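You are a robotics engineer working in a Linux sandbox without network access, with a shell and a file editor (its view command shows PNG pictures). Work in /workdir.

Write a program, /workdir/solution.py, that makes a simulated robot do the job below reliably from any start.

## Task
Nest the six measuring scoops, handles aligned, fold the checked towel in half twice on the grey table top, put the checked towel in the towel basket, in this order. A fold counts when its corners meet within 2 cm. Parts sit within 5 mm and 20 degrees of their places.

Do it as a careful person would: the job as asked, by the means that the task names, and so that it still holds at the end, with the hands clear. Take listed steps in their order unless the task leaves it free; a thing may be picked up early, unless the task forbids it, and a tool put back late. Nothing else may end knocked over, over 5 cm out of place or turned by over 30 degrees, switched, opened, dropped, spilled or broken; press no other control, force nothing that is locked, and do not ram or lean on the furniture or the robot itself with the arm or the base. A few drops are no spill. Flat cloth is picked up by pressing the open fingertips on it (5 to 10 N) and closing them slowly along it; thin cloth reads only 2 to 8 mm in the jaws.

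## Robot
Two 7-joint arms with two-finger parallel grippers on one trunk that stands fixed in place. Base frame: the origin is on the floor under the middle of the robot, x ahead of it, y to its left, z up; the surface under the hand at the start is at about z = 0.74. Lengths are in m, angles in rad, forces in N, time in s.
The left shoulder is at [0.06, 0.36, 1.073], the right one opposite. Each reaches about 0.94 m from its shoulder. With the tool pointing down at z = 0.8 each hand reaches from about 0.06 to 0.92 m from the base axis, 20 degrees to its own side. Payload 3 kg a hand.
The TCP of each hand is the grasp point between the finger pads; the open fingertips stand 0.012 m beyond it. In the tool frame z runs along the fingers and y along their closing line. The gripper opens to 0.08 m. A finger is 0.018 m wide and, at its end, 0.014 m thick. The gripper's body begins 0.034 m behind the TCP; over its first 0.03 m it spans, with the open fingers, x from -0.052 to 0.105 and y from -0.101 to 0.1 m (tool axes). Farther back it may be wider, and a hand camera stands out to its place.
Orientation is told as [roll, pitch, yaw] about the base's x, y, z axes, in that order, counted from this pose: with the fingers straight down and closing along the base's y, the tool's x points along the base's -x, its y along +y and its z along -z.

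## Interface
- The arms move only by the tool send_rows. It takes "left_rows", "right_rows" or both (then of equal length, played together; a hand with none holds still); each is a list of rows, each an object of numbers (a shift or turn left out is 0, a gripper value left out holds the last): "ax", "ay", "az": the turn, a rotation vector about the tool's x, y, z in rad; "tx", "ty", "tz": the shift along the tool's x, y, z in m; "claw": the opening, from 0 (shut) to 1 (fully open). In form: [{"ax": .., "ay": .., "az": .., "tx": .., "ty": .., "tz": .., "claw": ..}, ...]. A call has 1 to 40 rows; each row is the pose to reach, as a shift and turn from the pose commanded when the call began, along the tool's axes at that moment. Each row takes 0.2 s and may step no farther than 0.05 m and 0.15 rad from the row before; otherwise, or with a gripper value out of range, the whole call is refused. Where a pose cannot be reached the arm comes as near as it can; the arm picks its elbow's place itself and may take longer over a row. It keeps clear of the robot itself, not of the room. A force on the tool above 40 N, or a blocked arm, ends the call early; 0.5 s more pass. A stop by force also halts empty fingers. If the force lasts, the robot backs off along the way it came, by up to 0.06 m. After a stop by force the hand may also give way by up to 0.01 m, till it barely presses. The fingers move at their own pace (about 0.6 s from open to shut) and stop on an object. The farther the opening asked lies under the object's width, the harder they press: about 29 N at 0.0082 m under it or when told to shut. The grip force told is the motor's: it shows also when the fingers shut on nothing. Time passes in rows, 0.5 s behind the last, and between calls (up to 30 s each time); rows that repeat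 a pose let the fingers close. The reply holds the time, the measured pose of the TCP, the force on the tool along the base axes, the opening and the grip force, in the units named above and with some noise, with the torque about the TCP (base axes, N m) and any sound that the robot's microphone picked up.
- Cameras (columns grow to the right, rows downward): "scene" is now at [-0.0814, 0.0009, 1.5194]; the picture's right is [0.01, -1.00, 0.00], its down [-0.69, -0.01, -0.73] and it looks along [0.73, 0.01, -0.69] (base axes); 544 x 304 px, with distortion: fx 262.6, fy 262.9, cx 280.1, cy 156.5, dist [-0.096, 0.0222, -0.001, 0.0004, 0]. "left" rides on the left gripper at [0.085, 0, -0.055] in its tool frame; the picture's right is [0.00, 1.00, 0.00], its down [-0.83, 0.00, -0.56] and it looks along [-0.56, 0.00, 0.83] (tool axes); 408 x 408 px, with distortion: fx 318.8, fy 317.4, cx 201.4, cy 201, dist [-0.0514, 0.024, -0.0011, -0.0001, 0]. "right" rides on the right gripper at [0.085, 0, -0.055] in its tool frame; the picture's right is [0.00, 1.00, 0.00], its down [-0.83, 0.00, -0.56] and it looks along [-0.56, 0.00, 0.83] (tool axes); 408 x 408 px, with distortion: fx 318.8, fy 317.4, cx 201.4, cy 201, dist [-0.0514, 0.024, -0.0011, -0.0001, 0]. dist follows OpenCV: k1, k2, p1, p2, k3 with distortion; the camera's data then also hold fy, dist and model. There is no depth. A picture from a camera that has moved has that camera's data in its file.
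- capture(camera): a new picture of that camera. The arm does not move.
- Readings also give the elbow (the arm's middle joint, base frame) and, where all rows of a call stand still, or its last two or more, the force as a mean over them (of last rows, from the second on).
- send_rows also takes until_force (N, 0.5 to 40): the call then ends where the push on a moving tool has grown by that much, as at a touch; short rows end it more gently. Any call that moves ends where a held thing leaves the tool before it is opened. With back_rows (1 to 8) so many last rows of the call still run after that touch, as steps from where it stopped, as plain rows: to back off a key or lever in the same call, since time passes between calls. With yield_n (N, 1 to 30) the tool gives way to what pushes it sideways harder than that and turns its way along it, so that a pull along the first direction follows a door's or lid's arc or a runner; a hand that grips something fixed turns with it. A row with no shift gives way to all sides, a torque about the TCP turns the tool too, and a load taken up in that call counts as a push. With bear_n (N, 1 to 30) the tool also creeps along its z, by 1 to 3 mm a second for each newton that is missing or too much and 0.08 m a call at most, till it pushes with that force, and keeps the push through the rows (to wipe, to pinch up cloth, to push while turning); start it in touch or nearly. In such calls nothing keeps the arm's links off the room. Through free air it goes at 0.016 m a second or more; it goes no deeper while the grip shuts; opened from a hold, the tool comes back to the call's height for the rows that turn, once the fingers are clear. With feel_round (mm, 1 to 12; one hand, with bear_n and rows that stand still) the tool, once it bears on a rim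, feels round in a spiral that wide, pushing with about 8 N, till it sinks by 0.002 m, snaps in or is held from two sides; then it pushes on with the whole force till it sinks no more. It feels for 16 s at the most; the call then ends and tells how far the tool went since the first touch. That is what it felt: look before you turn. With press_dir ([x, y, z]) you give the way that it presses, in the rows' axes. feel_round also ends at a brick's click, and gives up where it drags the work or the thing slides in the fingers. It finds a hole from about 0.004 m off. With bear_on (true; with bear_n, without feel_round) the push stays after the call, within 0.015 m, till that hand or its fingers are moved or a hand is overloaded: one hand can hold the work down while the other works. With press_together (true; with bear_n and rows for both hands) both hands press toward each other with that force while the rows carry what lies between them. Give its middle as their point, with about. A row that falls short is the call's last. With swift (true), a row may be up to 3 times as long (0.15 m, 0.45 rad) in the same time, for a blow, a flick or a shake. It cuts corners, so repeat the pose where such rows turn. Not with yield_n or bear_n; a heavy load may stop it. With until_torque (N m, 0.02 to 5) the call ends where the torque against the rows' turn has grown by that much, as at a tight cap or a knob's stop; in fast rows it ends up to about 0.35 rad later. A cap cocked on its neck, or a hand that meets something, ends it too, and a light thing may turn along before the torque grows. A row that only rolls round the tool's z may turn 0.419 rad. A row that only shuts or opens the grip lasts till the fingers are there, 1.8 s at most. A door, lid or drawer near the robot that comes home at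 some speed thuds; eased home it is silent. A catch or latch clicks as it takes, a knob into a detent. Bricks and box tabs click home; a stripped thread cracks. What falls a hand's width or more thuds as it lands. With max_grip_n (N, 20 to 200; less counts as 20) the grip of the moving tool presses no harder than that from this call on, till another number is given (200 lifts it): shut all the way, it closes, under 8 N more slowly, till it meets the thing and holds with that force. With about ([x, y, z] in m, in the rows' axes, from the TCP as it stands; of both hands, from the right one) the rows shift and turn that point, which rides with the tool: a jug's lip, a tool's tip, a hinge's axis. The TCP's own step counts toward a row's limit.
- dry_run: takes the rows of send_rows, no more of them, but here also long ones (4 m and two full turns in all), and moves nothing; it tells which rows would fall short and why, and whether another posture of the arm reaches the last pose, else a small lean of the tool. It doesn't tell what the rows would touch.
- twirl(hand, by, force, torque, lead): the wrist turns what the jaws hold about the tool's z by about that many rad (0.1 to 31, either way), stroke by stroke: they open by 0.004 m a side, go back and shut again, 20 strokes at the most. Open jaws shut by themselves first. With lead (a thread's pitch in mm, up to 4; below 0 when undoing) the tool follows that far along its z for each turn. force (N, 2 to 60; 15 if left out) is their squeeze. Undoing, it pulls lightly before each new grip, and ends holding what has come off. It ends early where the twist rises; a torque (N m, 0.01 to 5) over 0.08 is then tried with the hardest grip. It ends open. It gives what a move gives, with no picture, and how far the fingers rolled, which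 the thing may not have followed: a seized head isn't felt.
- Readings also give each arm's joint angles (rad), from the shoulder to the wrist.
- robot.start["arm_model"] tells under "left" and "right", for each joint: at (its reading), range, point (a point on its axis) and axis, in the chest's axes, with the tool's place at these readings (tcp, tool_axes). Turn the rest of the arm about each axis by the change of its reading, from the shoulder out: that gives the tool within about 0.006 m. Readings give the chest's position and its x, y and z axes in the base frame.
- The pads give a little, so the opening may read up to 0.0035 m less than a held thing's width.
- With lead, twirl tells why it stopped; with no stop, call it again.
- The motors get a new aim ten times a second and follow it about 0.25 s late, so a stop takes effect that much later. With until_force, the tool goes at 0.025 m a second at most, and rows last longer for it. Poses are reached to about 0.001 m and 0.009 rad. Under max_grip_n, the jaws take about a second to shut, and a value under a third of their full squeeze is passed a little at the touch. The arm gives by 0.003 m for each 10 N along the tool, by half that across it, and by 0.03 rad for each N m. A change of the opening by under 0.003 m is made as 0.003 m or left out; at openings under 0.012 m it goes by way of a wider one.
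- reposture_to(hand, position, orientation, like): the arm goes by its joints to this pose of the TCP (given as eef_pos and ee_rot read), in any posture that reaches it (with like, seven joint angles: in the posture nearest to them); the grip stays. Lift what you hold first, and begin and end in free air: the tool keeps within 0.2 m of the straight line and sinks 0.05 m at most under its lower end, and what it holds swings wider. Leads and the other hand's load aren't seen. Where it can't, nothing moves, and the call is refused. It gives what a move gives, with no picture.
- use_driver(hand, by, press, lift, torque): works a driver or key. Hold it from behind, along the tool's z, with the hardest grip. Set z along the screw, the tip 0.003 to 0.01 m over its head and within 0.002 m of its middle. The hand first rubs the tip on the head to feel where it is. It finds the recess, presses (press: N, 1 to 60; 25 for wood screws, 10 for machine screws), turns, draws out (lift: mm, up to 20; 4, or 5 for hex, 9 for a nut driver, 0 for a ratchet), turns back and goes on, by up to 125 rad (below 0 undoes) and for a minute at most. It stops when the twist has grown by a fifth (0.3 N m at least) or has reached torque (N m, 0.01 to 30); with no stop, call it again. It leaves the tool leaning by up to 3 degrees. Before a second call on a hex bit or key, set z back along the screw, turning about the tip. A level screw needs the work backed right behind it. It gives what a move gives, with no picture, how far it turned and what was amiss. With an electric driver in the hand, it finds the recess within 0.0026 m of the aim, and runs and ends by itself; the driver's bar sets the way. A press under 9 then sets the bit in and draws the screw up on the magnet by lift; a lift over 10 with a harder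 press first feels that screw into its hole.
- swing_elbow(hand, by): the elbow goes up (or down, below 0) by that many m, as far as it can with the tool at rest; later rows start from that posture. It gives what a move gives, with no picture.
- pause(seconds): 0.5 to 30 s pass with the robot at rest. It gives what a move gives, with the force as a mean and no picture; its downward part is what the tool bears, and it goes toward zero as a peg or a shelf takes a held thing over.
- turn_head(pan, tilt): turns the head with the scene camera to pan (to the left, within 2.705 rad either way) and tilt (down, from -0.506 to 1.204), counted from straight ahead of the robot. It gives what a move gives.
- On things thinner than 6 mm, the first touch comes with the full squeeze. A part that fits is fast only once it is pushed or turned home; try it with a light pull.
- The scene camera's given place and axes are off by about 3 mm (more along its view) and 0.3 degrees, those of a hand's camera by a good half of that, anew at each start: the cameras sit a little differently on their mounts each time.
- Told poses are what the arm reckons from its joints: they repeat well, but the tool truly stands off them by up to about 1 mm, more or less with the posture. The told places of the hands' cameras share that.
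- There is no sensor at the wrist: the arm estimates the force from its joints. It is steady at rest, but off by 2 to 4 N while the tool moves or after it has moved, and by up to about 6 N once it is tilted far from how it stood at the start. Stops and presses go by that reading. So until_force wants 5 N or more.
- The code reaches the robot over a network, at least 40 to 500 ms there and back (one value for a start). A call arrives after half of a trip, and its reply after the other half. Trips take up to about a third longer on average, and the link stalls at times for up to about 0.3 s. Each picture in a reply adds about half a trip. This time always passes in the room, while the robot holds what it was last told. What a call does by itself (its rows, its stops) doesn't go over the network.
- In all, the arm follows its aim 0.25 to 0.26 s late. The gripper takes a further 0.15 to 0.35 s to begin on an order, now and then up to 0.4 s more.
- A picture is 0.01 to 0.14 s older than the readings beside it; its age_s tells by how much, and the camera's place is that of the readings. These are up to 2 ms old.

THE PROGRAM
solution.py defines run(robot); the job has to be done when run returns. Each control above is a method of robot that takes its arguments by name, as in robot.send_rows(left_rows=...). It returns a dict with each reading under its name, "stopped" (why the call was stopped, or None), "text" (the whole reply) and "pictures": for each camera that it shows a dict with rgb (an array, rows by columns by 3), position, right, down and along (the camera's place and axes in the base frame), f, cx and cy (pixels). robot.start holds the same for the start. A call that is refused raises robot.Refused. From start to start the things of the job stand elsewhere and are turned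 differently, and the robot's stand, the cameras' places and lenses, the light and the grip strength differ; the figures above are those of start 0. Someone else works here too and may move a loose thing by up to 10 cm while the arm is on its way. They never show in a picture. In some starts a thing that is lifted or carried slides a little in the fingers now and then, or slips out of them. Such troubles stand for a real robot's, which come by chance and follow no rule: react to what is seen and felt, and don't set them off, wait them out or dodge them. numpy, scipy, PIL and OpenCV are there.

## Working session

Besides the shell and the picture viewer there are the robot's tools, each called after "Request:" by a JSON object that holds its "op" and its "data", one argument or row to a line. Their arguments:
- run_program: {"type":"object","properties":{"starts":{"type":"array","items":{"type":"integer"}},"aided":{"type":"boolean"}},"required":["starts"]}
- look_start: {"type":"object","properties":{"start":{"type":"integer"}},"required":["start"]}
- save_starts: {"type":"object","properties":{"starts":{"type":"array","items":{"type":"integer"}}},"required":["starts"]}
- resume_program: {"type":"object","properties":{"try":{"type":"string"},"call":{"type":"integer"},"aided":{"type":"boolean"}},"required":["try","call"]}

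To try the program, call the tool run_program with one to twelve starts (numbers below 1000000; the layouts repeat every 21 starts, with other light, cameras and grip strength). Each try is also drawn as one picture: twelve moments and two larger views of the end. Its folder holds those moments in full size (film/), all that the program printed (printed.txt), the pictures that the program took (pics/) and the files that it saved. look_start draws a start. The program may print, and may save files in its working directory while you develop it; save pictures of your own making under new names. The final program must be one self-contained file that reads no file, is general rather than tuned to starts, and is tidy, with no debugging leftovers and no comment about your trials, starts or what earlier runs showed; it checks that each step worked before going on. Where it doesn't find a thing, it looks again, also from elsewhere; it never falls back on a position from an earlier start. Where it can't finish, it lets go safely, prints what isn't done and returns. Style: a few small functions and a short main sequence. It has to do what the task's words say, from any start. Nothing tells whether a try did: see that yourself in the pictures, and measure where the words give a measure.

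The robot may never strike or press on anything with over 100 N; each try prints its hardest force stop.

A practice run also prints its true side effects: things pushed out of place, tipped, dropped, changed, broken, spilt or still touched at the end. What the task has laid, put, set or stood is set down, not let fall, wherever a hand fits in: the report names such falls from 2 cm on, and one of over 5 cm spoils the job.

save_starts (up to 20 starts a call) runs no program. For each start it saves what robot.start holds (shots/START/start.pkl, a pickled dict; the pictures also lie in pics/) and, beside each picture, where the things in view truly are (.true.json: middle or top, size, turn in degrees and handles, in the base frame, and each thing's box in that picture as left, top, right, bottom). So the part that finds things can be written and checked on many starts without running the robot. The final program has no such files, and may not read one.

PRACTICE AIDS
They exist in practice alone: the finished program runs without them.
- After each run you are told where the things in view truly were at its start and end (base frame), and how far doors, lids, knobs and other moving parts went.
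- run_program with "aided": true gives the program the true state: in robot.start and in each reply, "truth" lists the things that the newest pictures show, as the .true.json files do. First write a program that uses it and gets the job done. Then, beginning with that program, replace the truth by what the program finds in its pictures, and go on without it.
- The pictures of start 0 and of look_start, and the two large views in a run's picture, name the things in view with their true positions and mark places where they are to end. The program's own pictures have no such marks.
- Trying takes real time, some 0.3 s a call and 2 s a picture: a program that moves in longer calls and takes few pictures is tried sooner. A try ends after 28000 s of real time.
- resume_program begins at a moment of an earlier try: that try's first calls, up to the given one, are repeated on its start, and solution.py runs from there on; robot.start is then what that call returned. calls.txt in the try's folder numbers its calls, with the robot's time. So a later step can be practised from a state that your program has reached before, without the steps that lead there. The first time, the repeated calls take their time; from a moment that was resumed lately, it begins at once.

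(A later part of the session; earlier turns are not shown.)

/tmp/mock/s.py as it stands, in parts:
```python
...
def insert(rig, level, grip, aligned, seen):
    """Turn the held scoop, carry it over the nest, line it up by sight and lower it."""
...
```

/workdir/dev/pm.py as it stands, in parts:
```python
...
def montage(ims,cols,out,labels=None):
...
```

Request:
{"op": "run_program", "data": {
  "starts": [88,89,90,91,92,93,94,95,96,97,98,99]
}}

```text
start 88: the program ran to its end; ended at 410 s after 207 calls; force stops 0; side effects: none; picture: runs/052_start88/film.png
truly, at the start (base frame, m): orange measuring scoop middle [0.735, 0.231, 0.769], turned 90.0 degrees; yellow measuring scoop middle [0.835, 0.227, 0.769], turned 90.0 degrees; purple measuring scoop middle [0.785, 0.308, 0.769], turned -90.0 degrees; red measuring scoop middle [0.677, 0.312, 0.769], turned -90.0 degrees; blue measuring scoop middle [0.589, 0.323, 0.768], turned -90.0 degrees; checked towel middle [0.704, -0.132, 0.741], its own corners [[0.529, 0.077, 0.741], [0.556, -0.345, 0.741], [0.872, -0.335, 0.741], [0.845, 0.088, 0.742]], 100% lying open; grey table top top [0.78, -0.11, 0.74], turned -90.0 degrees; towel basket top [0.723, -0.49, 0.744], turned -90.0 degrees; teal measuring scoop middle [0.625, 0.236, 0.769], turned 90.0 degrees; door lever middle [0.389, 0.572, 1.021], turned to -0.0 degrees (shut 0.0, open 40.0); draining tray middle [0.723, 0.265, 0.747], turned -90.0 degrees; towel basket middle [0.723, -0.49, 0.76], turned -90.0 degrees
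truly, at the end (base frame, m): orange measuring scoop middle [0.625, 0.237, 0.773], turned 91.0 degrees; yellow measuring scoop middle [0.625, 0.239, 0.777], turned 89.0 degrees; purple measuring scoop middle [0.626, 0.239, 0.781], turned 90.0 degrees; red measuring scoop middle [0.627, 0.242, 0.784], turned 90.0 degrees; blue measuring scoop middle [0.623, 0.242, 0.788], turned 94.0 degrees; checked towel middle [0.723, -0.485, 0.748], its own corners [[0.621, -0.408, 0.747], [0.627, -0.414, 0.748], [0.626, -0.409, 0.75], [0.623, -0.409, 0.745]], 27% lying open; grey table top top [0.78, -0.11, 0.74], turned -90.0 degrees; towel basket top [0.723, -0.49, 0.744], turned -90.0 degrees; teal measuring scoop middle [0.625, 0.236, 0.769], turned 90.0 degrees; draining tray middle [0.723, 0.265, 0.747], turned -90.0 degrees; door lever middle [0.389, 0.572, 1.021], turned to -0.0 degrees (shut 0.0, open 40.0); towel basket middle [0.723, -0.49, 0.76], turned -90.0 degrees
truly, parts that move: door lever turns from 0 (shut) to 40 (open) degrees: -0 at the start, -0 to -0 on the way, -0 at the end

start 89: the program ran to its end; ended at 399 s after 205 calls; force stops 0; side effects: none; picture: runs/052_start89/film.png
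truly, at the start (base frame, m): orange measuring scoop middle [0.735, 0.281, 0.769], turned 90.0 degrees; yellow measuring scoop middle [0.835, 0.276, 0.769], turned 90.0 degrees; purple measuring scoop middle [0.785, 0.358, 0.769], turned -90.0 degrees; red measuring scoop middle [0.677, 0.362, 0.769], turned -90.0 degrees; blue measuring scoop middle [0.589, 0.373, 0.768], turned -90.0 degrees; checked towel middle [0.777, -0.064, 0.741], its own corners [[0.618, 0.157, 0.741], [0.614, -0.266, 0.741], [0.93, -0.279, 0.741], [0.933, 0.145, 0.742]], 100% lying open; grey table top top [0.78, -0.06, 0.74], turned -90.0 degrees; towel basket top [0.723, -0.44, 0.744], turned -90.0 degrees; teal measuring scoop middle [0.625, 0.285, 0.769], turned 90.0 degrees; door lever middle [0.389, 0.622, 1.021], turned to -0.0 degrees (shut 0.0, open 40.0); draining tray middle [0.723, 0.315, 0.747], turned -90.0 degrees; towel basket middle [0.723, -0.44, 0.76], turned -90.0 degrees
truly, at the end (base frame, m): orange measuring scoop middle [0.626, 0.288, 0.773], turned 90.0 degrees; yellow measuring scoop middle [0.626, 0.288, 0.777], turned 90.0 degrees; purple measuring scoop middle [0.625, 0.288, 0.781], turned 91.0 degrees; red measuring scoop middle [0.625, 0.291, 0.784], turned 91.0 degrees; blue measuring scoop middle [0.625, 0.291, 0.788], turned 91.0 degrees; checked towel middle [0.724, -0.439, 0.748], its own corners [[0.622, -0.365, 0.747], [0.628, -0.374, 0.748], [0.627, -0.366, 0.75], [0.624, -0.364, 0.745]], 27% lying open; grey table top top [0.78, -0.06, 0.74], turned -90.0 degrees; towel basket top [0.723, -0.44, 0.744], turned -90.0 degrees; teal measuring scoop middle [0.625, 0.285, 0.769], turned 90.0 degrees; draining tray middle [0.723, 0.315, 0.747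], turned -90.0 degrees; door lever middle [0.389, 0.622, 1.021], turned to -0.0 degrees (shut 0.0, open 40.0); towel basket middle [0.723, -0.44, 0.76], turned -90.0 degrees
truly, parts that move: door lever turns from 0 (shut) to 40 (open) degrees: -0 at the start, -0 to -0 on the way, -0 at the end

start 90: the program ran to its end; ended at 382 s after 205 calls; force stops 0; side effects: none; picture: runs/052_start90/film.png
truly, at the start (base frame, m): orange measuring scoop middle [0.735, 0.331, 0.769], turned 90.0 degrees; yellow measuring scoop middle [0.835, 0.326, 0.769], turned 90.0 degrees; purple measuring scoop middle [0.785, 0.408, 0.769], turned -90.0 degrees; red measuring scoop middle [0.677, 0.412, 0.769], turned -90.0 degrees; blue measuring scoop middle [0.589, 0.423, 0.768], turned -90.0 degrees; checked towel middle [0.699, -0.012, 0.741], its own corners [[0.515, 0.189, 0.741], [0.561, -0.232, 0.741], [0.876, -0.207, 0.741], [0.83, 0.213, 0.742]], 100% lying open; grey table top top [0.78, -0.01, 0.74], turned -90.0 degrees; towel basket top [0.723, -0.39, 0.744], turned -90.0 degrees; teal measuring scoop middle [0.625, 0.335, 0.769], turned 90.0 degrees; door lever middle [0.389, 0.672, 1.021], turned to -0.0 degrees (shut 0.0, open 40.0); draining tray middle [0.723, 0.365, 0.747], turned -90.0 degrees; towel basket middle [0.723, -0.39, 0.76], turned -90.0 degrees
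truly, at the end (base frame, m): orange measuring scoop middle [0.626, 0.337, 0.773], turned 88.0 degrees; yellow measuring scoop middle [0.625, 0.339, 0.777], turned 90.0 degrees; purple measuring scoop middle [0.624, 0.338, 0.781], turned 90.0 degrees; blue measuring scoop middle [0.624, 0.342, 0.788], turned 92.0 degrees; checked towel middle [0.726, -0.387, 0.749], its own corners [[0.623, -0.311, 0.747], [0.627, -0.323, 0.748], [0.628, -0.315, 0.75], [0.624, -0.318, 0.745]], 26% lying open; grey table top top [0.78, -0.01, 0.74], turned -90.0 degrees; towel basket top [0.723, -0.39, 0.744], turned -90.0 degrees; teal measuring scoop middle [0.625, 0.335, 0.769], turned 90.0 degrees; draining tray middle [0.723, 0.365, 0.747], turned -90.0 degrees; door lever middle [0.389, 0.672, 1.021], turned to -0.0 degrees (shut 0.0, open 40.0); towel basket middle [0.723, -0.39, 0.76], turned -90.0 degrees
truly, parts that move: door lever turns from 0 (shut) to 40 (open) degrees: -0 at the start, -0 to -0 on the way, -0 at the end

start 91: the program ran to its end; ended at 404 s after 207 calls; force stops 0; side effects: none; picture: runs/052_start91/film.png
truly, at the start (base frame, m): orange measuring scoop middle [0.735, 0.381, 0.769], turned 90.0 degrees; yellow measuring scoop middle [0.835, 0.377, 0.769], turned 90.0 degrees; purple measuring scoop middle [0.785, 0.458, 0.769], turned -90.0 degrees; red measuring scoop middle [0.677, 0.462, 0.769], turned -90.0 degrees; blue measuring scoop middle [0.589, 0.473, 0.768], turned -90.0 degrees; checked towel middle [0.706, 0.058, 0.741], its own corners [[0.524, 0.261, 0.741], [0.566, -0.16, 0.741], [0.881, -0.139, 0.741], [0.839, 0.282, 0.742]], 100% lying open; grey table top top [0.78, 0.04, 0.74],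 turned -90.0 degrees; towel basket top [0.723, -0.34, 0.744], turned -90.0 degrees; teal measuring scoop middle [0.625, 0.386, 0.769], turned 90.0 degrees; door lever middle [0.389, 0.722, 1.021], turned to -0.0 degrees (shut 0.0, open 40.0); towel basket middle [0.723, -0.34, 0.76], turned -90.0 degrees; draining tray middle [0.723, 0.415, 0.747], turned -90.0 degrees
truly, at the end (base frame, m): orange measuring scoop middle [0.625, 0.387, 0.773], turned 89.0 degrees; yellow measuring scoop middle [0.625, 0.389, 0.777], turned 89.0 degrees; purple measuring scoop middle [0.624, 0.388, 0.781], turned 93.0 degrees; red measuring scoop middle [0.625, 0.391, 0.784], turned 90.0 degrees; blue measuring scoop middle [0.624, 0.391, 0.788], turned 92.0 degrees; checked towel middle [0.727, -0.33, 0.75], its own corners [[0.619, -0.263, 0.746], [0.628, -0.271, 0.748], [0.624, -0.268, 0.75], [0.623, -0.261, 0.745]], 27% lying open; grey table top top [0.78, 0.04, 0.74], turned -90.0 degrees; towel basket top [0.723, -0.34, 0.744], turned -90.0 degrees; teal measuring scoop middle [0.625, 0.386, 0.769], turned 90.0 degrees; draining tray middle [0.723, 0.415, 0.747], turned -90.0 degrees; door lever middle [0.389, 0.722, 1.021], turned to -0.0 degrees (shut 0.0, open 40.0); towel basket middle [0.723, -0.34, 0.76], turned -90.0 degrees
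truly, parts that move: door lever turns from 0 (shut) to 40 (open) degrees: -0 at the start, -0 to -0 on the way, -0 at the end

start 92: the program ran to its end; ended at 398 s after 207 calls; force stops 0; side effects: none; picture: runs/052_start92/film.png
truly, at the start (base frame, m): orange measuring scoop middle [0.735, 0.381, 0.769], turned 90.0 degrees; yellow measuring scoop middle [0.835, 0.376, 0.769], turned 90.0 degrees; purple measuring scoop middle [0.785, 0.458, 0.769], turned -90.0 degrees; red measuring scoop middle [0.677, 0.462, 0.769], turned -90.0 degrees; blue measuring scoop middle [0.589, 0.473, 0.768], turned -90.0 degrees; checked towel middle [0.767, 0.025, 0.741], its own corners [[0.6, 0.241, 0.741], [0.611, -0.182, 0.741], [0.927, -0.185, 0.741], [0.917, 0.239, 0.742]], 100% lying open; grey table top top [0.781, 0.04, 0.74], turned -90.0 degrees; towel basket top [0.723, -0.34, 0.744], turned -90.0 degrees; teal measuring scoop middle [0.625, 0.385, 0.769], turned 90.0 degrees; door lever middle [0.389, 0.722, 1.021], turned to -0.0 degrees (shut 0.0, open 40.0); draining tray middle [0.723, 0.415, 0.747], turned -90.0 degrees
truly, at the end (base frame, m): orange measuring scoop middle [0.626, 0.386, 0.773], turned 87.0 degrees; yellow measuring scoop middle [0.625, 0.39, 0.777], turned 89.0 degrees; purple measuring scoop middle [0.625, 0.389, 0.781], turned 91.0 degrees; red measuring scoop middle [0.625, 0.389, 0.784], turned 90.0 degrees; blue measuring scoop middle [0.625, 0.39, 0.788], turned 91.0 degrees; checked towel middle [0.724, -0.337, 0.748], its own corners [[0.621, -0.263, 0.746], [0.63, -0.269, 0.748], [0.627, -0.264, 0.75], [0.626, -0.261, 0.745]], 27% lying open; grey table top top [0.781, 0.04, 0.74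], turned -90.0 degrees; towel basket top [0.723, -0.34, 0.744], turned -90.0 degrees; teal measuring scoop middle [0.625, 0.385, 0.769], turned 90.0 degrees; draining tray middle [0.723, 0.415, 0.747], turned -90.0 degrees; door lever middle [0.389, 0.722, 1.021], turned to -0.0 degrees (shut 0.0, open 40.0); towel basket middle [0.723, -0.34, 0.76], turned -90.0 degrees
truly, parts that move: door lever turns from 0 (shut) to 40 (open) degrees: -0 at the start, -0 to -0 on the way, -0 at the end

start 93: the program ran to its end; ended at 447 s after 207 calls; force stops 0; side effects: none; picture: runs/052_start93/film.png
truly, at the start (base frame, m): orange measuring scoop middle [0.735, 0.331, 0.769], turned 90.0 degrees; yellow measuring scoop middle [0.835, 0.326, 0.769], turned 90.0 degrees; purple measuring scoop middle [0.785, 0.408, 0.769], turned -90.0 degrees; red measuring scoop middle [0.677, 0.412, 0.769], turned -90.0 degrees; blue measuring scoop middle [0.589, 0.423, 0.768], turned -90.0 degrees; checked towel middle [0.691, 0.009, 0.741], its own corners [[0.515, 0.217, 0.741], [0.544, -0.205, 0.741], [0.86, -0.193, 0.741], [0.831, 0.229, 0.742]], 100% lying open; grey table top top [0.78, -0.01, 0.74], turned -90.0 degrees; towel basket top [0.723, -0.39, 0.744], turned -90.0 degrees; teal measuring scoop middle [0.625, 0.335, 0.769], turned 90.0 degrees; draining tray middle [0.723, 0.365, 0.747], turned -90.0 degrees; door lever middle [0.389, 0.672, 1.021], turned to -0.0 degrees (shut 0.0, open 40.0)
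truly, at the end (base frame, m): orange measuring scoop middle [0.625, 0.339, 0.773], turned 88.0 degrees; yellow measuring scoop middle [0.624, 0.339, 0.777], turned 89.0 degrees; purple measuring scoop middle [0.627, 0.338, 0.781], turned 86.0 degrees; red measuring scoop middle [0.626, 0.341, 0.784], turned 90.0 degrees; blue measuring scoop middle [0.627, 0.342, 0.788], turned 85.0 degrees; checked towel middle [0.73, -0.386, 0.749], its own corners [[0.623, -0.319, 0.746], [0.634, -0.315, 0.748], [0.627, -0.314, 0.749], [0.631, -0.317, 0.745]], 26% lying open; grey table top top [0.78, -0.01, 0.74], turned -90.0 degrees; towel basket top [0.723, -0.39, 0.744], turned -90.0 degrees; teal measuring scoop middle [0.625, 0.335, 0.769], turned 90.0 degrees; draining tray middle [0.723, 0.365, 0.747], turned -90.0 degrees; door lever middle [0.389, 0.672, 1.021], turned to -0.0 degrees (shut 0.0, open 40.0); towel basket middle [0.723, -0.39, 0.76], turned -90.0 degrees
truly, parts that move: door lever turns from 0 (shut) to 40 (open) degrees: -0 at the start, -0 to -0 on the way, -0 at the end

start 94: the program ran to its end; ended at 438 s after 207 calls; force stops 0; side effects: none; picture: runs/052_start94/film.png
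truly, at the start (base frame, m): orange measuring scoop middle [0.735, 0.231, 0.769], turned 90.0 degrees; yellow measuring scoop middle [0.835, 0.227, 0.769], turned 90.0 degrees; purple measuring scoop middle [0.785, 0.308, 0.769], turned -90.0 degrees; red measuring scoop middle [0.677, 0.312, 0.769], turned -90.0 degrees; blue measuring scoop middle [0.589, 0.323, 0.768], turned -90.0 degrees; checked towel middle [0.696, -0.115, 0.741], its own corners [[0.52, 0.094, 0.741], [0.549, -0.329, 0.741], [0.865, -0.317, 0.741], [0.836, 0.105, 0.742]], 100% lying open; grey table top top [0.78, -0.11, 0.74], turned -90.0 degrees; towel basket top [0.723, -0.49, 0.744], turned -90.0 degrees; teal measuring scoop middle [0.625, 0.236, 0.769], turned 90.0 degrees; draining tray middle [0.723, 0.265, 0.747], turned -90.0 degrees; door lever middle [0.389, 0.572, 1.021], turned to -0.0 degrees (shut 0.0, open 40.0)
truly, at the end (base frame, m): orange measuring scoop middle [0.627, 0.236, 0.773], turned 87.0 degrees; yellow measuring scoop middle [0.624, 0.239, 0.777], turned 89.0 degrees; purple measuring scoop middle [0.624, 0.24, 0.781], turned 92.0 degrees; red measuring scoop middle [0.624, 0.242, 0.784], turned 90.0 degrees; blue measuring scoop middle [0.624, 0.242, 0.788], turned 91.0 degrees; checked towel middle [0.725, -0.489, 0.748], its own corners [[0.622, -0.42, 0.746], [0.627, -0.42, 0.748], [0.625, -0.414, 0.75], [0.63, -0.416, 0.745]], 27% lying open; grey table top top [0.78, -0.11, 0.74], turned -90.0 degrees; towel basket top [0.723, -0.49, 0.744], turned -90.0 degrees; teal measuring scoop middle [0.625, 0.236, 0.769], turned 90.0 degrees; draining tray middle [0.723, 0.265, 0.747], turned -90.0 degrees; door lever middle [0.389, 0.572, 1.021], turned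 to -0.0 degrees (shut 0.0, open 40.0); towel basket middle [0.723, -0.49, 0.76], turned -90.0 degrees
truly, parts that move: door lever turns from 0 (shut) to 40 (open) degrees: -0 at the start, -0 to -0 on the way, -0 at the end

start 95: the program ran to its end; ended at 453 s after 229 calls; force stops 0; side effects: none; picture: runs/052_start95/film.png
truly, at the start (base frame, m): orange measuring scoop middle [0.735, 0.231, 0.769], turned 90.0 degrees; yellow measuring scoop middle [0.835, 0.226, 0.769], turned 90.0 degrees; purple measuring scoop middle [0.785, 0.308, 0.769], turned -90.0 degrees; red measuring scoop middle [0.677, 0.312, 0.769], turned -90.0 degrees; blue measuring scoop middle [0.589, 0.323, 0.768], turned -90.0 degrees; checked towel middle [0.709, -0.113, 0.741], its own corners [[0.544, 0.104, 0.741], [0.551, -0.319, 0.741], [0.868, -0.324, 0.741], [0.86, 0.099, 0.742]], 100% lying open; grey table top top [0.78, -0.11, 0.74], turned -90.0 degrees; towel basket top [0.723, -0.49, 0.744], turned -90.0 degrees; door lever middle [0.389, 0.572, 1.021], turned to -0.0 degrees (shut 0.0, open 40.0); teal measuring scoop middle [0.625, 0.235, 0.769], turned 90.0 degrees; draining tray middle [0.723, 0.265, 0.747], turned -90.0 degrees; towel basket middle [0.723, -0.49, 0.76], turned -90.0 degrees
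truly, at the end (base frame, m): orange measuring scoop middle [0.626, 0.237, 0.773], turned 91.0 degrees; yellow measuring scoop middle [0.625, 0.238, 0.777], turned 89.0 degrees; purple measuring scoop middle [0.627, 0.237, 0.781], turned 86.0 degrees; red measuring scoop middle [0.628, 0.24, 0.784], turned 87.0 degrees; blue measuring scoop middle [0.625, 0.242, 0.788], turned 92.0 degrees; checked towel middle [0.728, -0.487, 0.748], its own corners [[0.624, -0.418, 0.746], [0.628, -0.421, 0.748], [0.624, -0.415, 0.749], [0.631, -0.41, 0.745]], 27% lying open; grey table top top [0.78, -0.11, 0.74], turned -90.0 degrees; towel basket top [0.723, -0.49, 0.744], turned -90.0 degrees; teal measuring scoop middle [0.625, 0.235, 0.769], turned 90.0 degrees; draining tray middle [0.723, 0.265, 0.747], turned -90.0 degrees; door lever middle [0.389, 0.572, 1.021], turned to -0.0 degrees (shut 0.0, open 40.0); towel basket middle [0.723, -0.49, 0.76], turned -90.0 degrees
truly, parts that move: door lever turns from 0 (shut) to 40 (open) degrees: -0 at the start, -0 to -0 on the way, -0 at the end
Trying to nest the purple scoop: it is not in the jaws.

start 96: the program ran to its end; ended at 480 s after 228 calls; force stops 0; side effects: none; picture: runs/052_start96/film.png
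truly, at the start (base frame, m): orange measuring scoop middle [0.735, 0.231, 0.769], turned 90.0 degrees; yellow measuring scoop middle [0.835, 0.226, 0.769], turned 90.0 degrees; purple measuring scoop middle [0.785, 0.308, 0.769], turned -90.0 degrees; red measuring scoop middle [0.677, 0.312, 0.769], turned -90.0 degrees; blue measuring scoop middle [0.589, 0.323, 0.768], turned -90.0 degrees; checked towel middle [0.718, -0.133, 0.741], its own corners [[0.541, 0.075, 0.741], [0.572, -0.348, 0.741], [0.888, -0.335, 0.741], [0.857, 0.087, 0.742]], 100% lying open; grey table top top [0.78, -0.11, 0.74], turned -90.0 degrees; towel basket top [0.723, -0.49, 0.744], turned -90.0 degrees; teal measuring scoop middle [0.625, 0.235, 0.769], turned 90.0 degrees; door lever middle [0.389, 0.572, 1.021], turned to -0.0 degrees (shut 0.0, open 40.0); draining tray middle [0.723, 0.265, 0.747], turned -90.0 degrees
truly, at the end (base frame, m): orange measuring scoop middle [0.624, 0.237, 0.773], turned 89.0 degrees; yellow measuring scoop middle [0.624, 0.238, 0.777], turned 90.0 degrees; purple measuring scoop middle [0.627, 0.239, 0.781], turned 89.0 degrees; blue measuring scoop middle [0.623, 0.239, 0.788], turned 92.0 degrees; checked towel middle [0.727, -0.483, 0.749], its own corners [[0.619, -0.416, 0.746], [0.631, -0.417, 0.749], [0.625, -0.415, 0.751], [0.626, -0.41, 0.745]], 27% lying open; grey table top top [0.78, -0.11, 0.74], turned -90.0 degrees; towel basket top [0.723, -0.49, 0.744], turned -90.0 degrees; teal measuring scoop middle [0.625, 0.235, 0.769], turned 90.0 degrees; draining tray middle [0.723, 0.265, 0.747], turned -90.0 degrees; door lever middle [0.389, 0.572, 1.021], turned to -0.0 degrees (shut 0.0, open 40.0); towel basket middle [0.723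, -0.49, 0.76], turned -90.0 degrees
truly, parts that move: door lever turns from 0 (shut) to 40 (open) degrees: -0 at the start, -0 to -0 on the way, -0 at the end
Trying to nest the yellow scoop: the fingers met something.

start 97: the program ran to its end; ended at 529 s after 227 calls; force stops 0; side effects: none; picture: runs/052_start97/film.png
truly, at the start (base frame, m): orange measuring scoop middle [0.735, 0.281, 0.769], turned 90.0 degrees; yellow measuring scoop middle [0.835, 0.276, 0.769], turned 90.0 degrees; purple measuring scoop middle [0.785, 0.358, 0.769], turned -90.0 degrees; red measuring scoop middle [0.677, 0.362, 0.769], turned -90.0 degrees; blue measuring scoop middle [0.589, 0.373, 0.768], turned -90.0 degrees; checked towel middle [0.713, -0.083, 0.741], its own corners [[0.537, 0.125, 0.741], [0.566, -0.297, 0.741], [0.882, -0.286, 0.741], [0.853, 0.137, 0.742]], 100% lying open; grey table top top [0.78, -0.06, 0.74], turned -90.0 degrees; towel basket top [0.723, -0.44, 0.744], turned -90.0 degrees; door lever middle [0.389, 0.622, 1.021], turned to -0.0 degrees (shut 0.0, open 40.0); teal measuring scoop middle [0.625, 0.285, 0.769], turned 90.0 degrees; draining tray middle [0.723, 0.315, 0.747], turned -90.0 degrees
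truly, at the end (base frame, m): orange measuring scoop middle [0.625, 0.287, 0.773], turned 90.0 degrees; yellow measuring scoop middle [0.626, 0.288, 0.777], turned 89.0 degrees; purple measuring scoop middle [0.624, 0.288, 0.781], turned 89.0 degrees; red measuring scoop middle [0.622, 0.29, 0.784], turned 97.0 degrees; blue measuring scoop middle [0.625, 0.291, 0.788], turned 91.0 degrees; checked towel middle [0.727, -0.433, 0.749], its own corners [[0.621, -0.366, 0.746], [0.629, -0.363, 0.748], [0.622, -0.362, 0.749], [0.631, -0.366, 0.745]], 27% lying open; grey table top top [0.78, -0.06, 0.74], turned -90.0 degrees; towel basket top [0.723, -0.44, 0.744], turned -90.0 degrees; teal measuring scoop middle [0.625, 0.285, 0.769], turned 90.0 degrees; draining tray middle [0.723, 0.315, 0.747], turned -90.0 degrees; door lever middle [0.389, 0.622, 1.021], turned to -0.0 degrees (shut 0.0, open 40.0); towel basket middle [0.723, -0.44, 0.76], turned -90.0 degrees
truly, parts that move: door lever turns from 0 (shut) to 40 (open) degrees: -0 at the start, -0 to -0 on the way, -0 at the end
Trying to nest the purple scoop: it is not in the jaws.

start 98: the program ran to its end; ended at 422 s after 205 calls; force stops 0; side effects: none; picture: runs/052_start98/film.png
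truly, at the start (base frame, m): orange measuring scoop middle [0.735, 0.281, 0.769], turned 90.0 degrees; yellow measuring scoop middle [0.835, 0.276, 0.769], turned 90.0 degrees; purple measuring scoop middle [0.785, 0.358, 0.769], turned -90.0 degrees; red measuring scoop middle [0.677, 0.362, 0.769], turned -90.0 degrees; blue measuring scoop middle [0.589, 0.373, 0.768], turned -90.0 degrees; checked towel middle [0.716, -0.063, 0.741], its own corners [[0.54, 0.145, 0.741], [0.57, -0.277, 0.741], [0.886, -0.265, 0.741], [0.856, 0.157, 0.742]], 100% lying open; grey table top top [0.78, -0.06, 0.74], turned -90.0 degrees; towel basket top [0.723, -0.44, 0.744], turned -90.0 degrees; teal measuring scoop middle [0.625, 0.285, 0.769], turned 90.0 degrees; door lever middle [0.389, 0.622, 1.021], turned to -0.0 degrees (shut 0.0, open 40.0); draining tray middle [0.723, 0.315, 0.747], turned -90.0 degrees
truly, at the end (base frame, m): orange measuring scoop middle [0.626, 0.286, 0.773], turned 90.0 degrees; yellow measuring scoop middle [0.626, 0.288, 0.777], turned 89.0 degrees; purple measuring scoop middle [0.626, 0.289, 0.781], turned 91.0 degrees; red measuring scoop middle [0.625, 0.291, 0.784], turned 90.0 degrees; blue measuring scoop middle [0.625, 0.291, 0.788], turned 91.0 degrees; checked towel middle [0.727, -0.431, 0.749], its own corners [[0.621, -0.362, 0.747], [0.625, -0.371, 0.748], [0.625, -0.365, 0.75], [0.624, -0.366, 0.745]], 26% lying open; grey table top top [0.78, -0.06, 0.74], turned -90.0 degrees; towel basket top [0.723, -0.44, 0.744], turned -90.0 degrees; teal measuring scoop middle [0.625, 0.285, 0.769], turned 90.0 degrees; draining tray middle [0.723, 0.315, 0.747], turned -90.0 degrees; door lever middle [0.389, 0.622, 1.021],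 turned to -0.0 degrees (shut 0.0, open 40.0); towel basket middle [0.723, -0.44, 0.76], turned -90.0 degrees
truly, parts that move: door lever turns from 0 (shut) to 40 (open) degrees: -0 at the start, -0 to -0 on the way, -0 at the end

start 99: the program ran to its end; ended at 394 s after 205 calls; force stops 0; side effects: none; picture: runs/052_start99/film.png
truly, at the start (base frame, m): orange measuring scoop middle [0.735, 0.281, 0.769], turned 90.0 degrees; yellow measuring scoop middle [0.835, 0.276, 0.769], turned 90.0 degrees; purple measuring scoop middle [0.785, 0.358, 0.769], turned -90.0 degrees; red measuring scoop middle [0.677, 0.362, 0.769], turned -90.0 degrees; blue measuring scoop middle [0.589, 0.373, 0.768], turned -90.0 degrees; checked towel middle [0.733, -0.043, 0.741], its own corners [[0.551, 0.16, 0.741], [0.592, -0.261, 0.741], [0.908, -0.241, 0.741], [0.867, 0.181, 0.742]], 100% lying open; grey table top top [0.78, -0.06, 0.74], turned -90.0 degrees; towel basket top [0.723, -0.44, 0.744], turned -90.0 degrees; door lever middle [0.389, 0.622, 1.021], turned to -0.0 degrees (shut 0.0, open 40.0); teal measuring scoop middle [0.625, 0.285, 0.769], turned 90.0 degrees; draining tray middle [0.723, 0.315, 0.747], turned -90.0 degrees
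truly, at the end (base frame, m): orange measuring scoop middle [0.625, 0.286, 0.773], turned 89.0 degrees; yellow measuring scoop middle [0.625, 0.288, 0.777], turned 90.0 degrees; purple measuring scoop middle [0.628, 0.288, 0.781], turned 87.0 degrees; red measuring scoop middle [0.624, 0.291, 0.784], turned 94.0 degrees; blue measuring scoop middle [0.625, 0.291, 0.788], turned 92.0 degrees; checked towel middle [0.723, -0.435, 0.748], its own corners [[0.622, -0.354, 0.746], [0.627, -0.358, 0.748], [0.626, -0.36, 0.75], [0.626, -0.365, 0.745]], 26% lying open; grey table top top [0.78, -0.06, 0.74], turned -90.0 degrees; towel basket top [0.723, -0.44, 0.744], turned -90.0 degrees; teal measuring scoop middle [0.625, 0.285, 0.769], turned 90.0 degrees; draining tray middle [0.723, 0.315, 0.747], turned -90.0 degrees; door lever middle [0.389, 0.622, 1.021], turned to -0.0 degrees (shut 0.0, open 40.0); towel basket middle [0.723, -0.44, 0.76], turned -90.0 degrees
truly, parts that move: door lever turns from 0 (shut) to 40 (open) degrees: -0 at the start, -0 to -0 on the way, -0 at the end
```

```bash
cd /workdir && ls runs/052_start90/pics | tr '\n' ' '; echo; ls runs/052_start96/pics | tr '\n' ' '; echo; cat dev/pm.py | head -30; ls runs/052_start90
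```

```text
000_left.json 000_left.png 000_right.json 000_right.png 000_scene.json 000_scene.png 004_right.json 004_right.png 008_left.json 008_left.png 012_left.json 012_left.png 016_left.json 016_left.png 020_left.json 020_left.png 023_left.json 023_left.png 033_left.json 033_left.png 042_left.json 042_left.png 046_left.json 046_left.png 056_left.json 056_left.png 065_left.json 065_left.png 069_left.json 069_left.png 079_left.json 079_left.png 089_left.json 089_left.png 093_left.json 093_left.png 103_left.json 103_left.png 112_left.json 112_left.png 116_left.json 116_left.png 125_left.json 125_left.png 134_left.json 134_left.png 139_right.json 139_right.png 141_right.json 141_right.png 151_right.json 151_right.png 154_left.json 154_left.png 155_right.json 155_right.png 164_left.json 164_left.png 165_right.json 165_right.png 175_right.json 175_right.png 182_right.json 182_right.png 188_right.json 188_right.png 191_right.json 191_right.png 200_right.json 200_right.png 209_right.json 209_right.png 216_right.json 216_right.png 222_right.json 222_right.png 224_right.json 224_right.png 240_right.json 240_right.png 242_right.json 242_right.png 
000_left.json 000_left.png 000_right.json 000_right.png 000_scene.json 000_scene.png 004_right.json 004_right.png 009_left.json 009_left.png 013_left.json 013_left.png 017_left.json 017_left.png 021_left.json 021_left.png 024_left.json 024_left.png 034_left.json 034_left.png 044_left.json 044_left.png 048_left.json 048_left.png 059_left.json 059_left.png 061_left.json 061_left.png 064_left.json 064_left.png 066_left.json 066_left.png 069_left.json 069_left.png 074_left.json 074_left.png 084_left.json 084_left.png 093_left.json 093_left.png 097_left.json 097_left.png 107_left.json 107_left.png 116_left.json 116_left.png 120_left.json 120_left.png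 129_left.json 129_left.png 138_left.json 138_left.png 142_left.json 142_left.png 151_left.json 151_left.png 160_left.json 160_left.png 164_right.json 164_right.png 166_right.json 166_right.png 169_right.json 169_right.png 179_right.json 179_right.png 181_left.json 181_left.png 182_right.json 182_right.png 191_left.json 191_left.png 192_right.json 192_right.png 202_right.json 202_right.png 208_right.json 208_right.png 215_right.json 215_right.png 217_right.json 217_right.png 227_right.json 227_right.png 235_right.json 235_right.png 242_right.json 242_right.png 249_right.json 249_right.png 251_right.json 251_right.png 267_right.json 267_right.png 269_right.json 269_right.png 
"""pm.py out cols scale pkl...  montage of pickled pictures"""
import sys,cv2,numpy as np
sys.path.insert(0,'/workdir/dev')
from cam import *
def montage(ims,cols,out,labels=None):
    h=max(i.shape[0] for i in ims); w=max(i.shape[1] for i in ims)
    rows=(len(ims)+cols-1)//cols
    M=np.zeros((rows*h,cols*w,3),np.uint8)
    for k,i in enumerate(ims):
        if i.ndim==2: i=np.dstack([i]*3)
        i=np.ascontiguousarray(i.astype(np.uint8))
        if labels: cv2.putText(i,labels[k],(3,12),0,0.42,(255,255,255),3); cv2.putText(i,labels[k],(3,12),0,0.42,(0,0,0),1)
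        M[k//cols*h:k//cols*h+i.shape[0],k%cols*w:k%cols*w+i.shape[1]]=i
    cv2.imwrite(out,M[:,:,::-1])
if __name__=='__main__':
    s=float(sys.argv[3]); fs=sys.argv[4:]
    montage([cv2.resize(load(f)[1]['rgb'],None,fx=s,fy=s,interpolation=cv2.INTER_AREA if s<1 else cv2.INTER_CUBIC) for f in fs],int(sys.argv[2]),sys.argv[1],[f.split('start')[-1][:-4] for f in fs])
calls.txt
film
film.png
pics
printed.txt
solution.py
```

```bash
cd /workdir && python3 - <<'E'
import sys,cv2,numpy as np
sys.path.insert(0,'dev')
from pm import montage
fs=['runs/052_start90/pics/112_left.png','runs/052_start90/pics/134_left.png','runs/052_start90/pics/242_right.png','runs/052_start96/pics/138_left.png','runs/052_start96/pics/160_left.png','runs/052_start96/pics/269_right.png']
montage([cv2.imread(f)[:,:,::-1] for f in fs],3,'dev/m.png',[f[9:] for f in fs])
fs=['runs/052_start96/pics/%s_left.png'%k for k in ('044','048','059','061','069','074')]
montage([cv2.imread(f)[:,:,::-1] for f in fs],3,'dev/m2.png',[f[9:] for f in fs])
E
sed -n 40,62p runs/052_start96/calls.txt | cut -c1-200
```

```text
40 64.4 s send_rows
41 66.1 s send_rows
42 67.3 s send_rows
43 68.7 s send_rows
44 69.9 s send_rows
45 72.1 s send_rows
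46 73.2 s swing_elbow
47 73.5 s capture
48 76.8 s send_rows
49 77.1 s capture
50 80.5 s send_rows
51 80.8 s capture
52 84.3 s send_rows
53 84.6 s capture
54 88.0 s send_rows
55 88.3 s capture
56 89.8 s swing_elbow
57 102.8 s send_rows
58 103.9 s swing_elbow
59 104.3 s capture
60 105.9 s send_rows
61 107.1 s send_rows
62 109.1 s send_rows
```

View /workdir/dev/m.png

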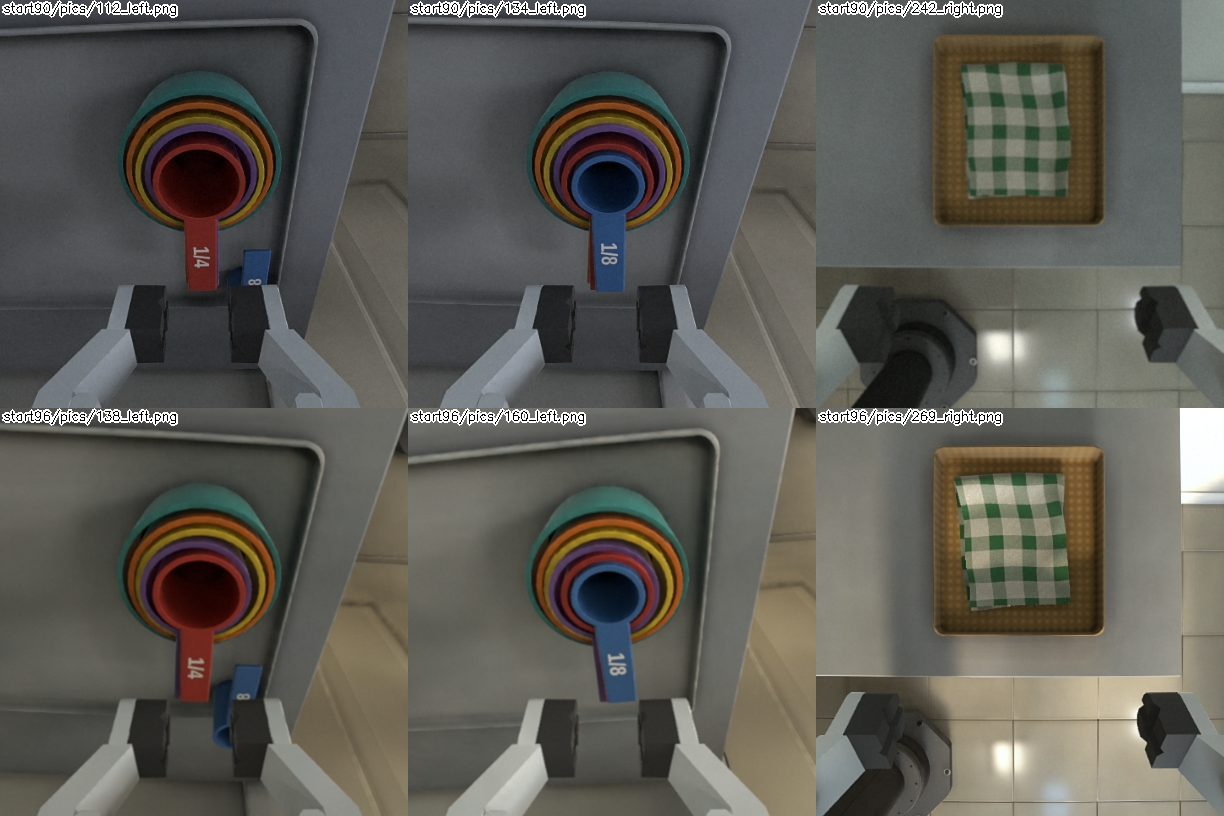

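```bash
cd /workdir && for s in 95 97; do ls runs/052_start$s/pics | grep left.png | tr '\n' ' '; echo; done; python3 - <<'E'
import sys,cv2,numpy as np,glob
sys.path.insert(0,'dev')
from pm import montage
fs=[]
for s,k in ((95,(11,12,13,16)),(96,(8,9,10,13)),(97,(11,12,13,16))):
    L=sorted(glob.glob('runs/052_start%d/pics/*_left.png'%s))
    fs+=[L[i] for i in (k[0],k[1],k[2],k[3],k[3]+1)]
montage([cv2.resize(cv2.imread(f),None,fx=.7,fy=.7,interpolation=cv2.INTER_AREA)[:,:,::-1] for f in fs],5,'dev/m2.png',[f[9:] for f in fs])
E
```

```text
000_left.png 009_left.png 013_left.png 017_left.png 021_left.png 024_left.png 034_left.png 044_left.png 047_left.png 057_left.png 067_left.png 071_left.png 083_left.png 086_left.png 088_left.png 091_left.png 093_left.png 098_left.png 108_left.png 117_left.png 121_left.png 130_left.png 139_left.png 143_left.png 152_left.png 161_left.png 182_left.png 192_left.png 
000_left.png 009_left.png 013_left.png 017_left.png 021_left.png 025_left.png 035_left.png 045_left.png 049_left.png 059_left.png 069_left.png 073_left.png 085_left.png 088_left.png 090_left.png 093_left.png 095_left.png 100_left.png 110_left.png 119_left.png 123_left.png 132_left.png 141_left.png 145_left.png 154_left.png 163_left.png 182_left.png 192_left.png 
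```

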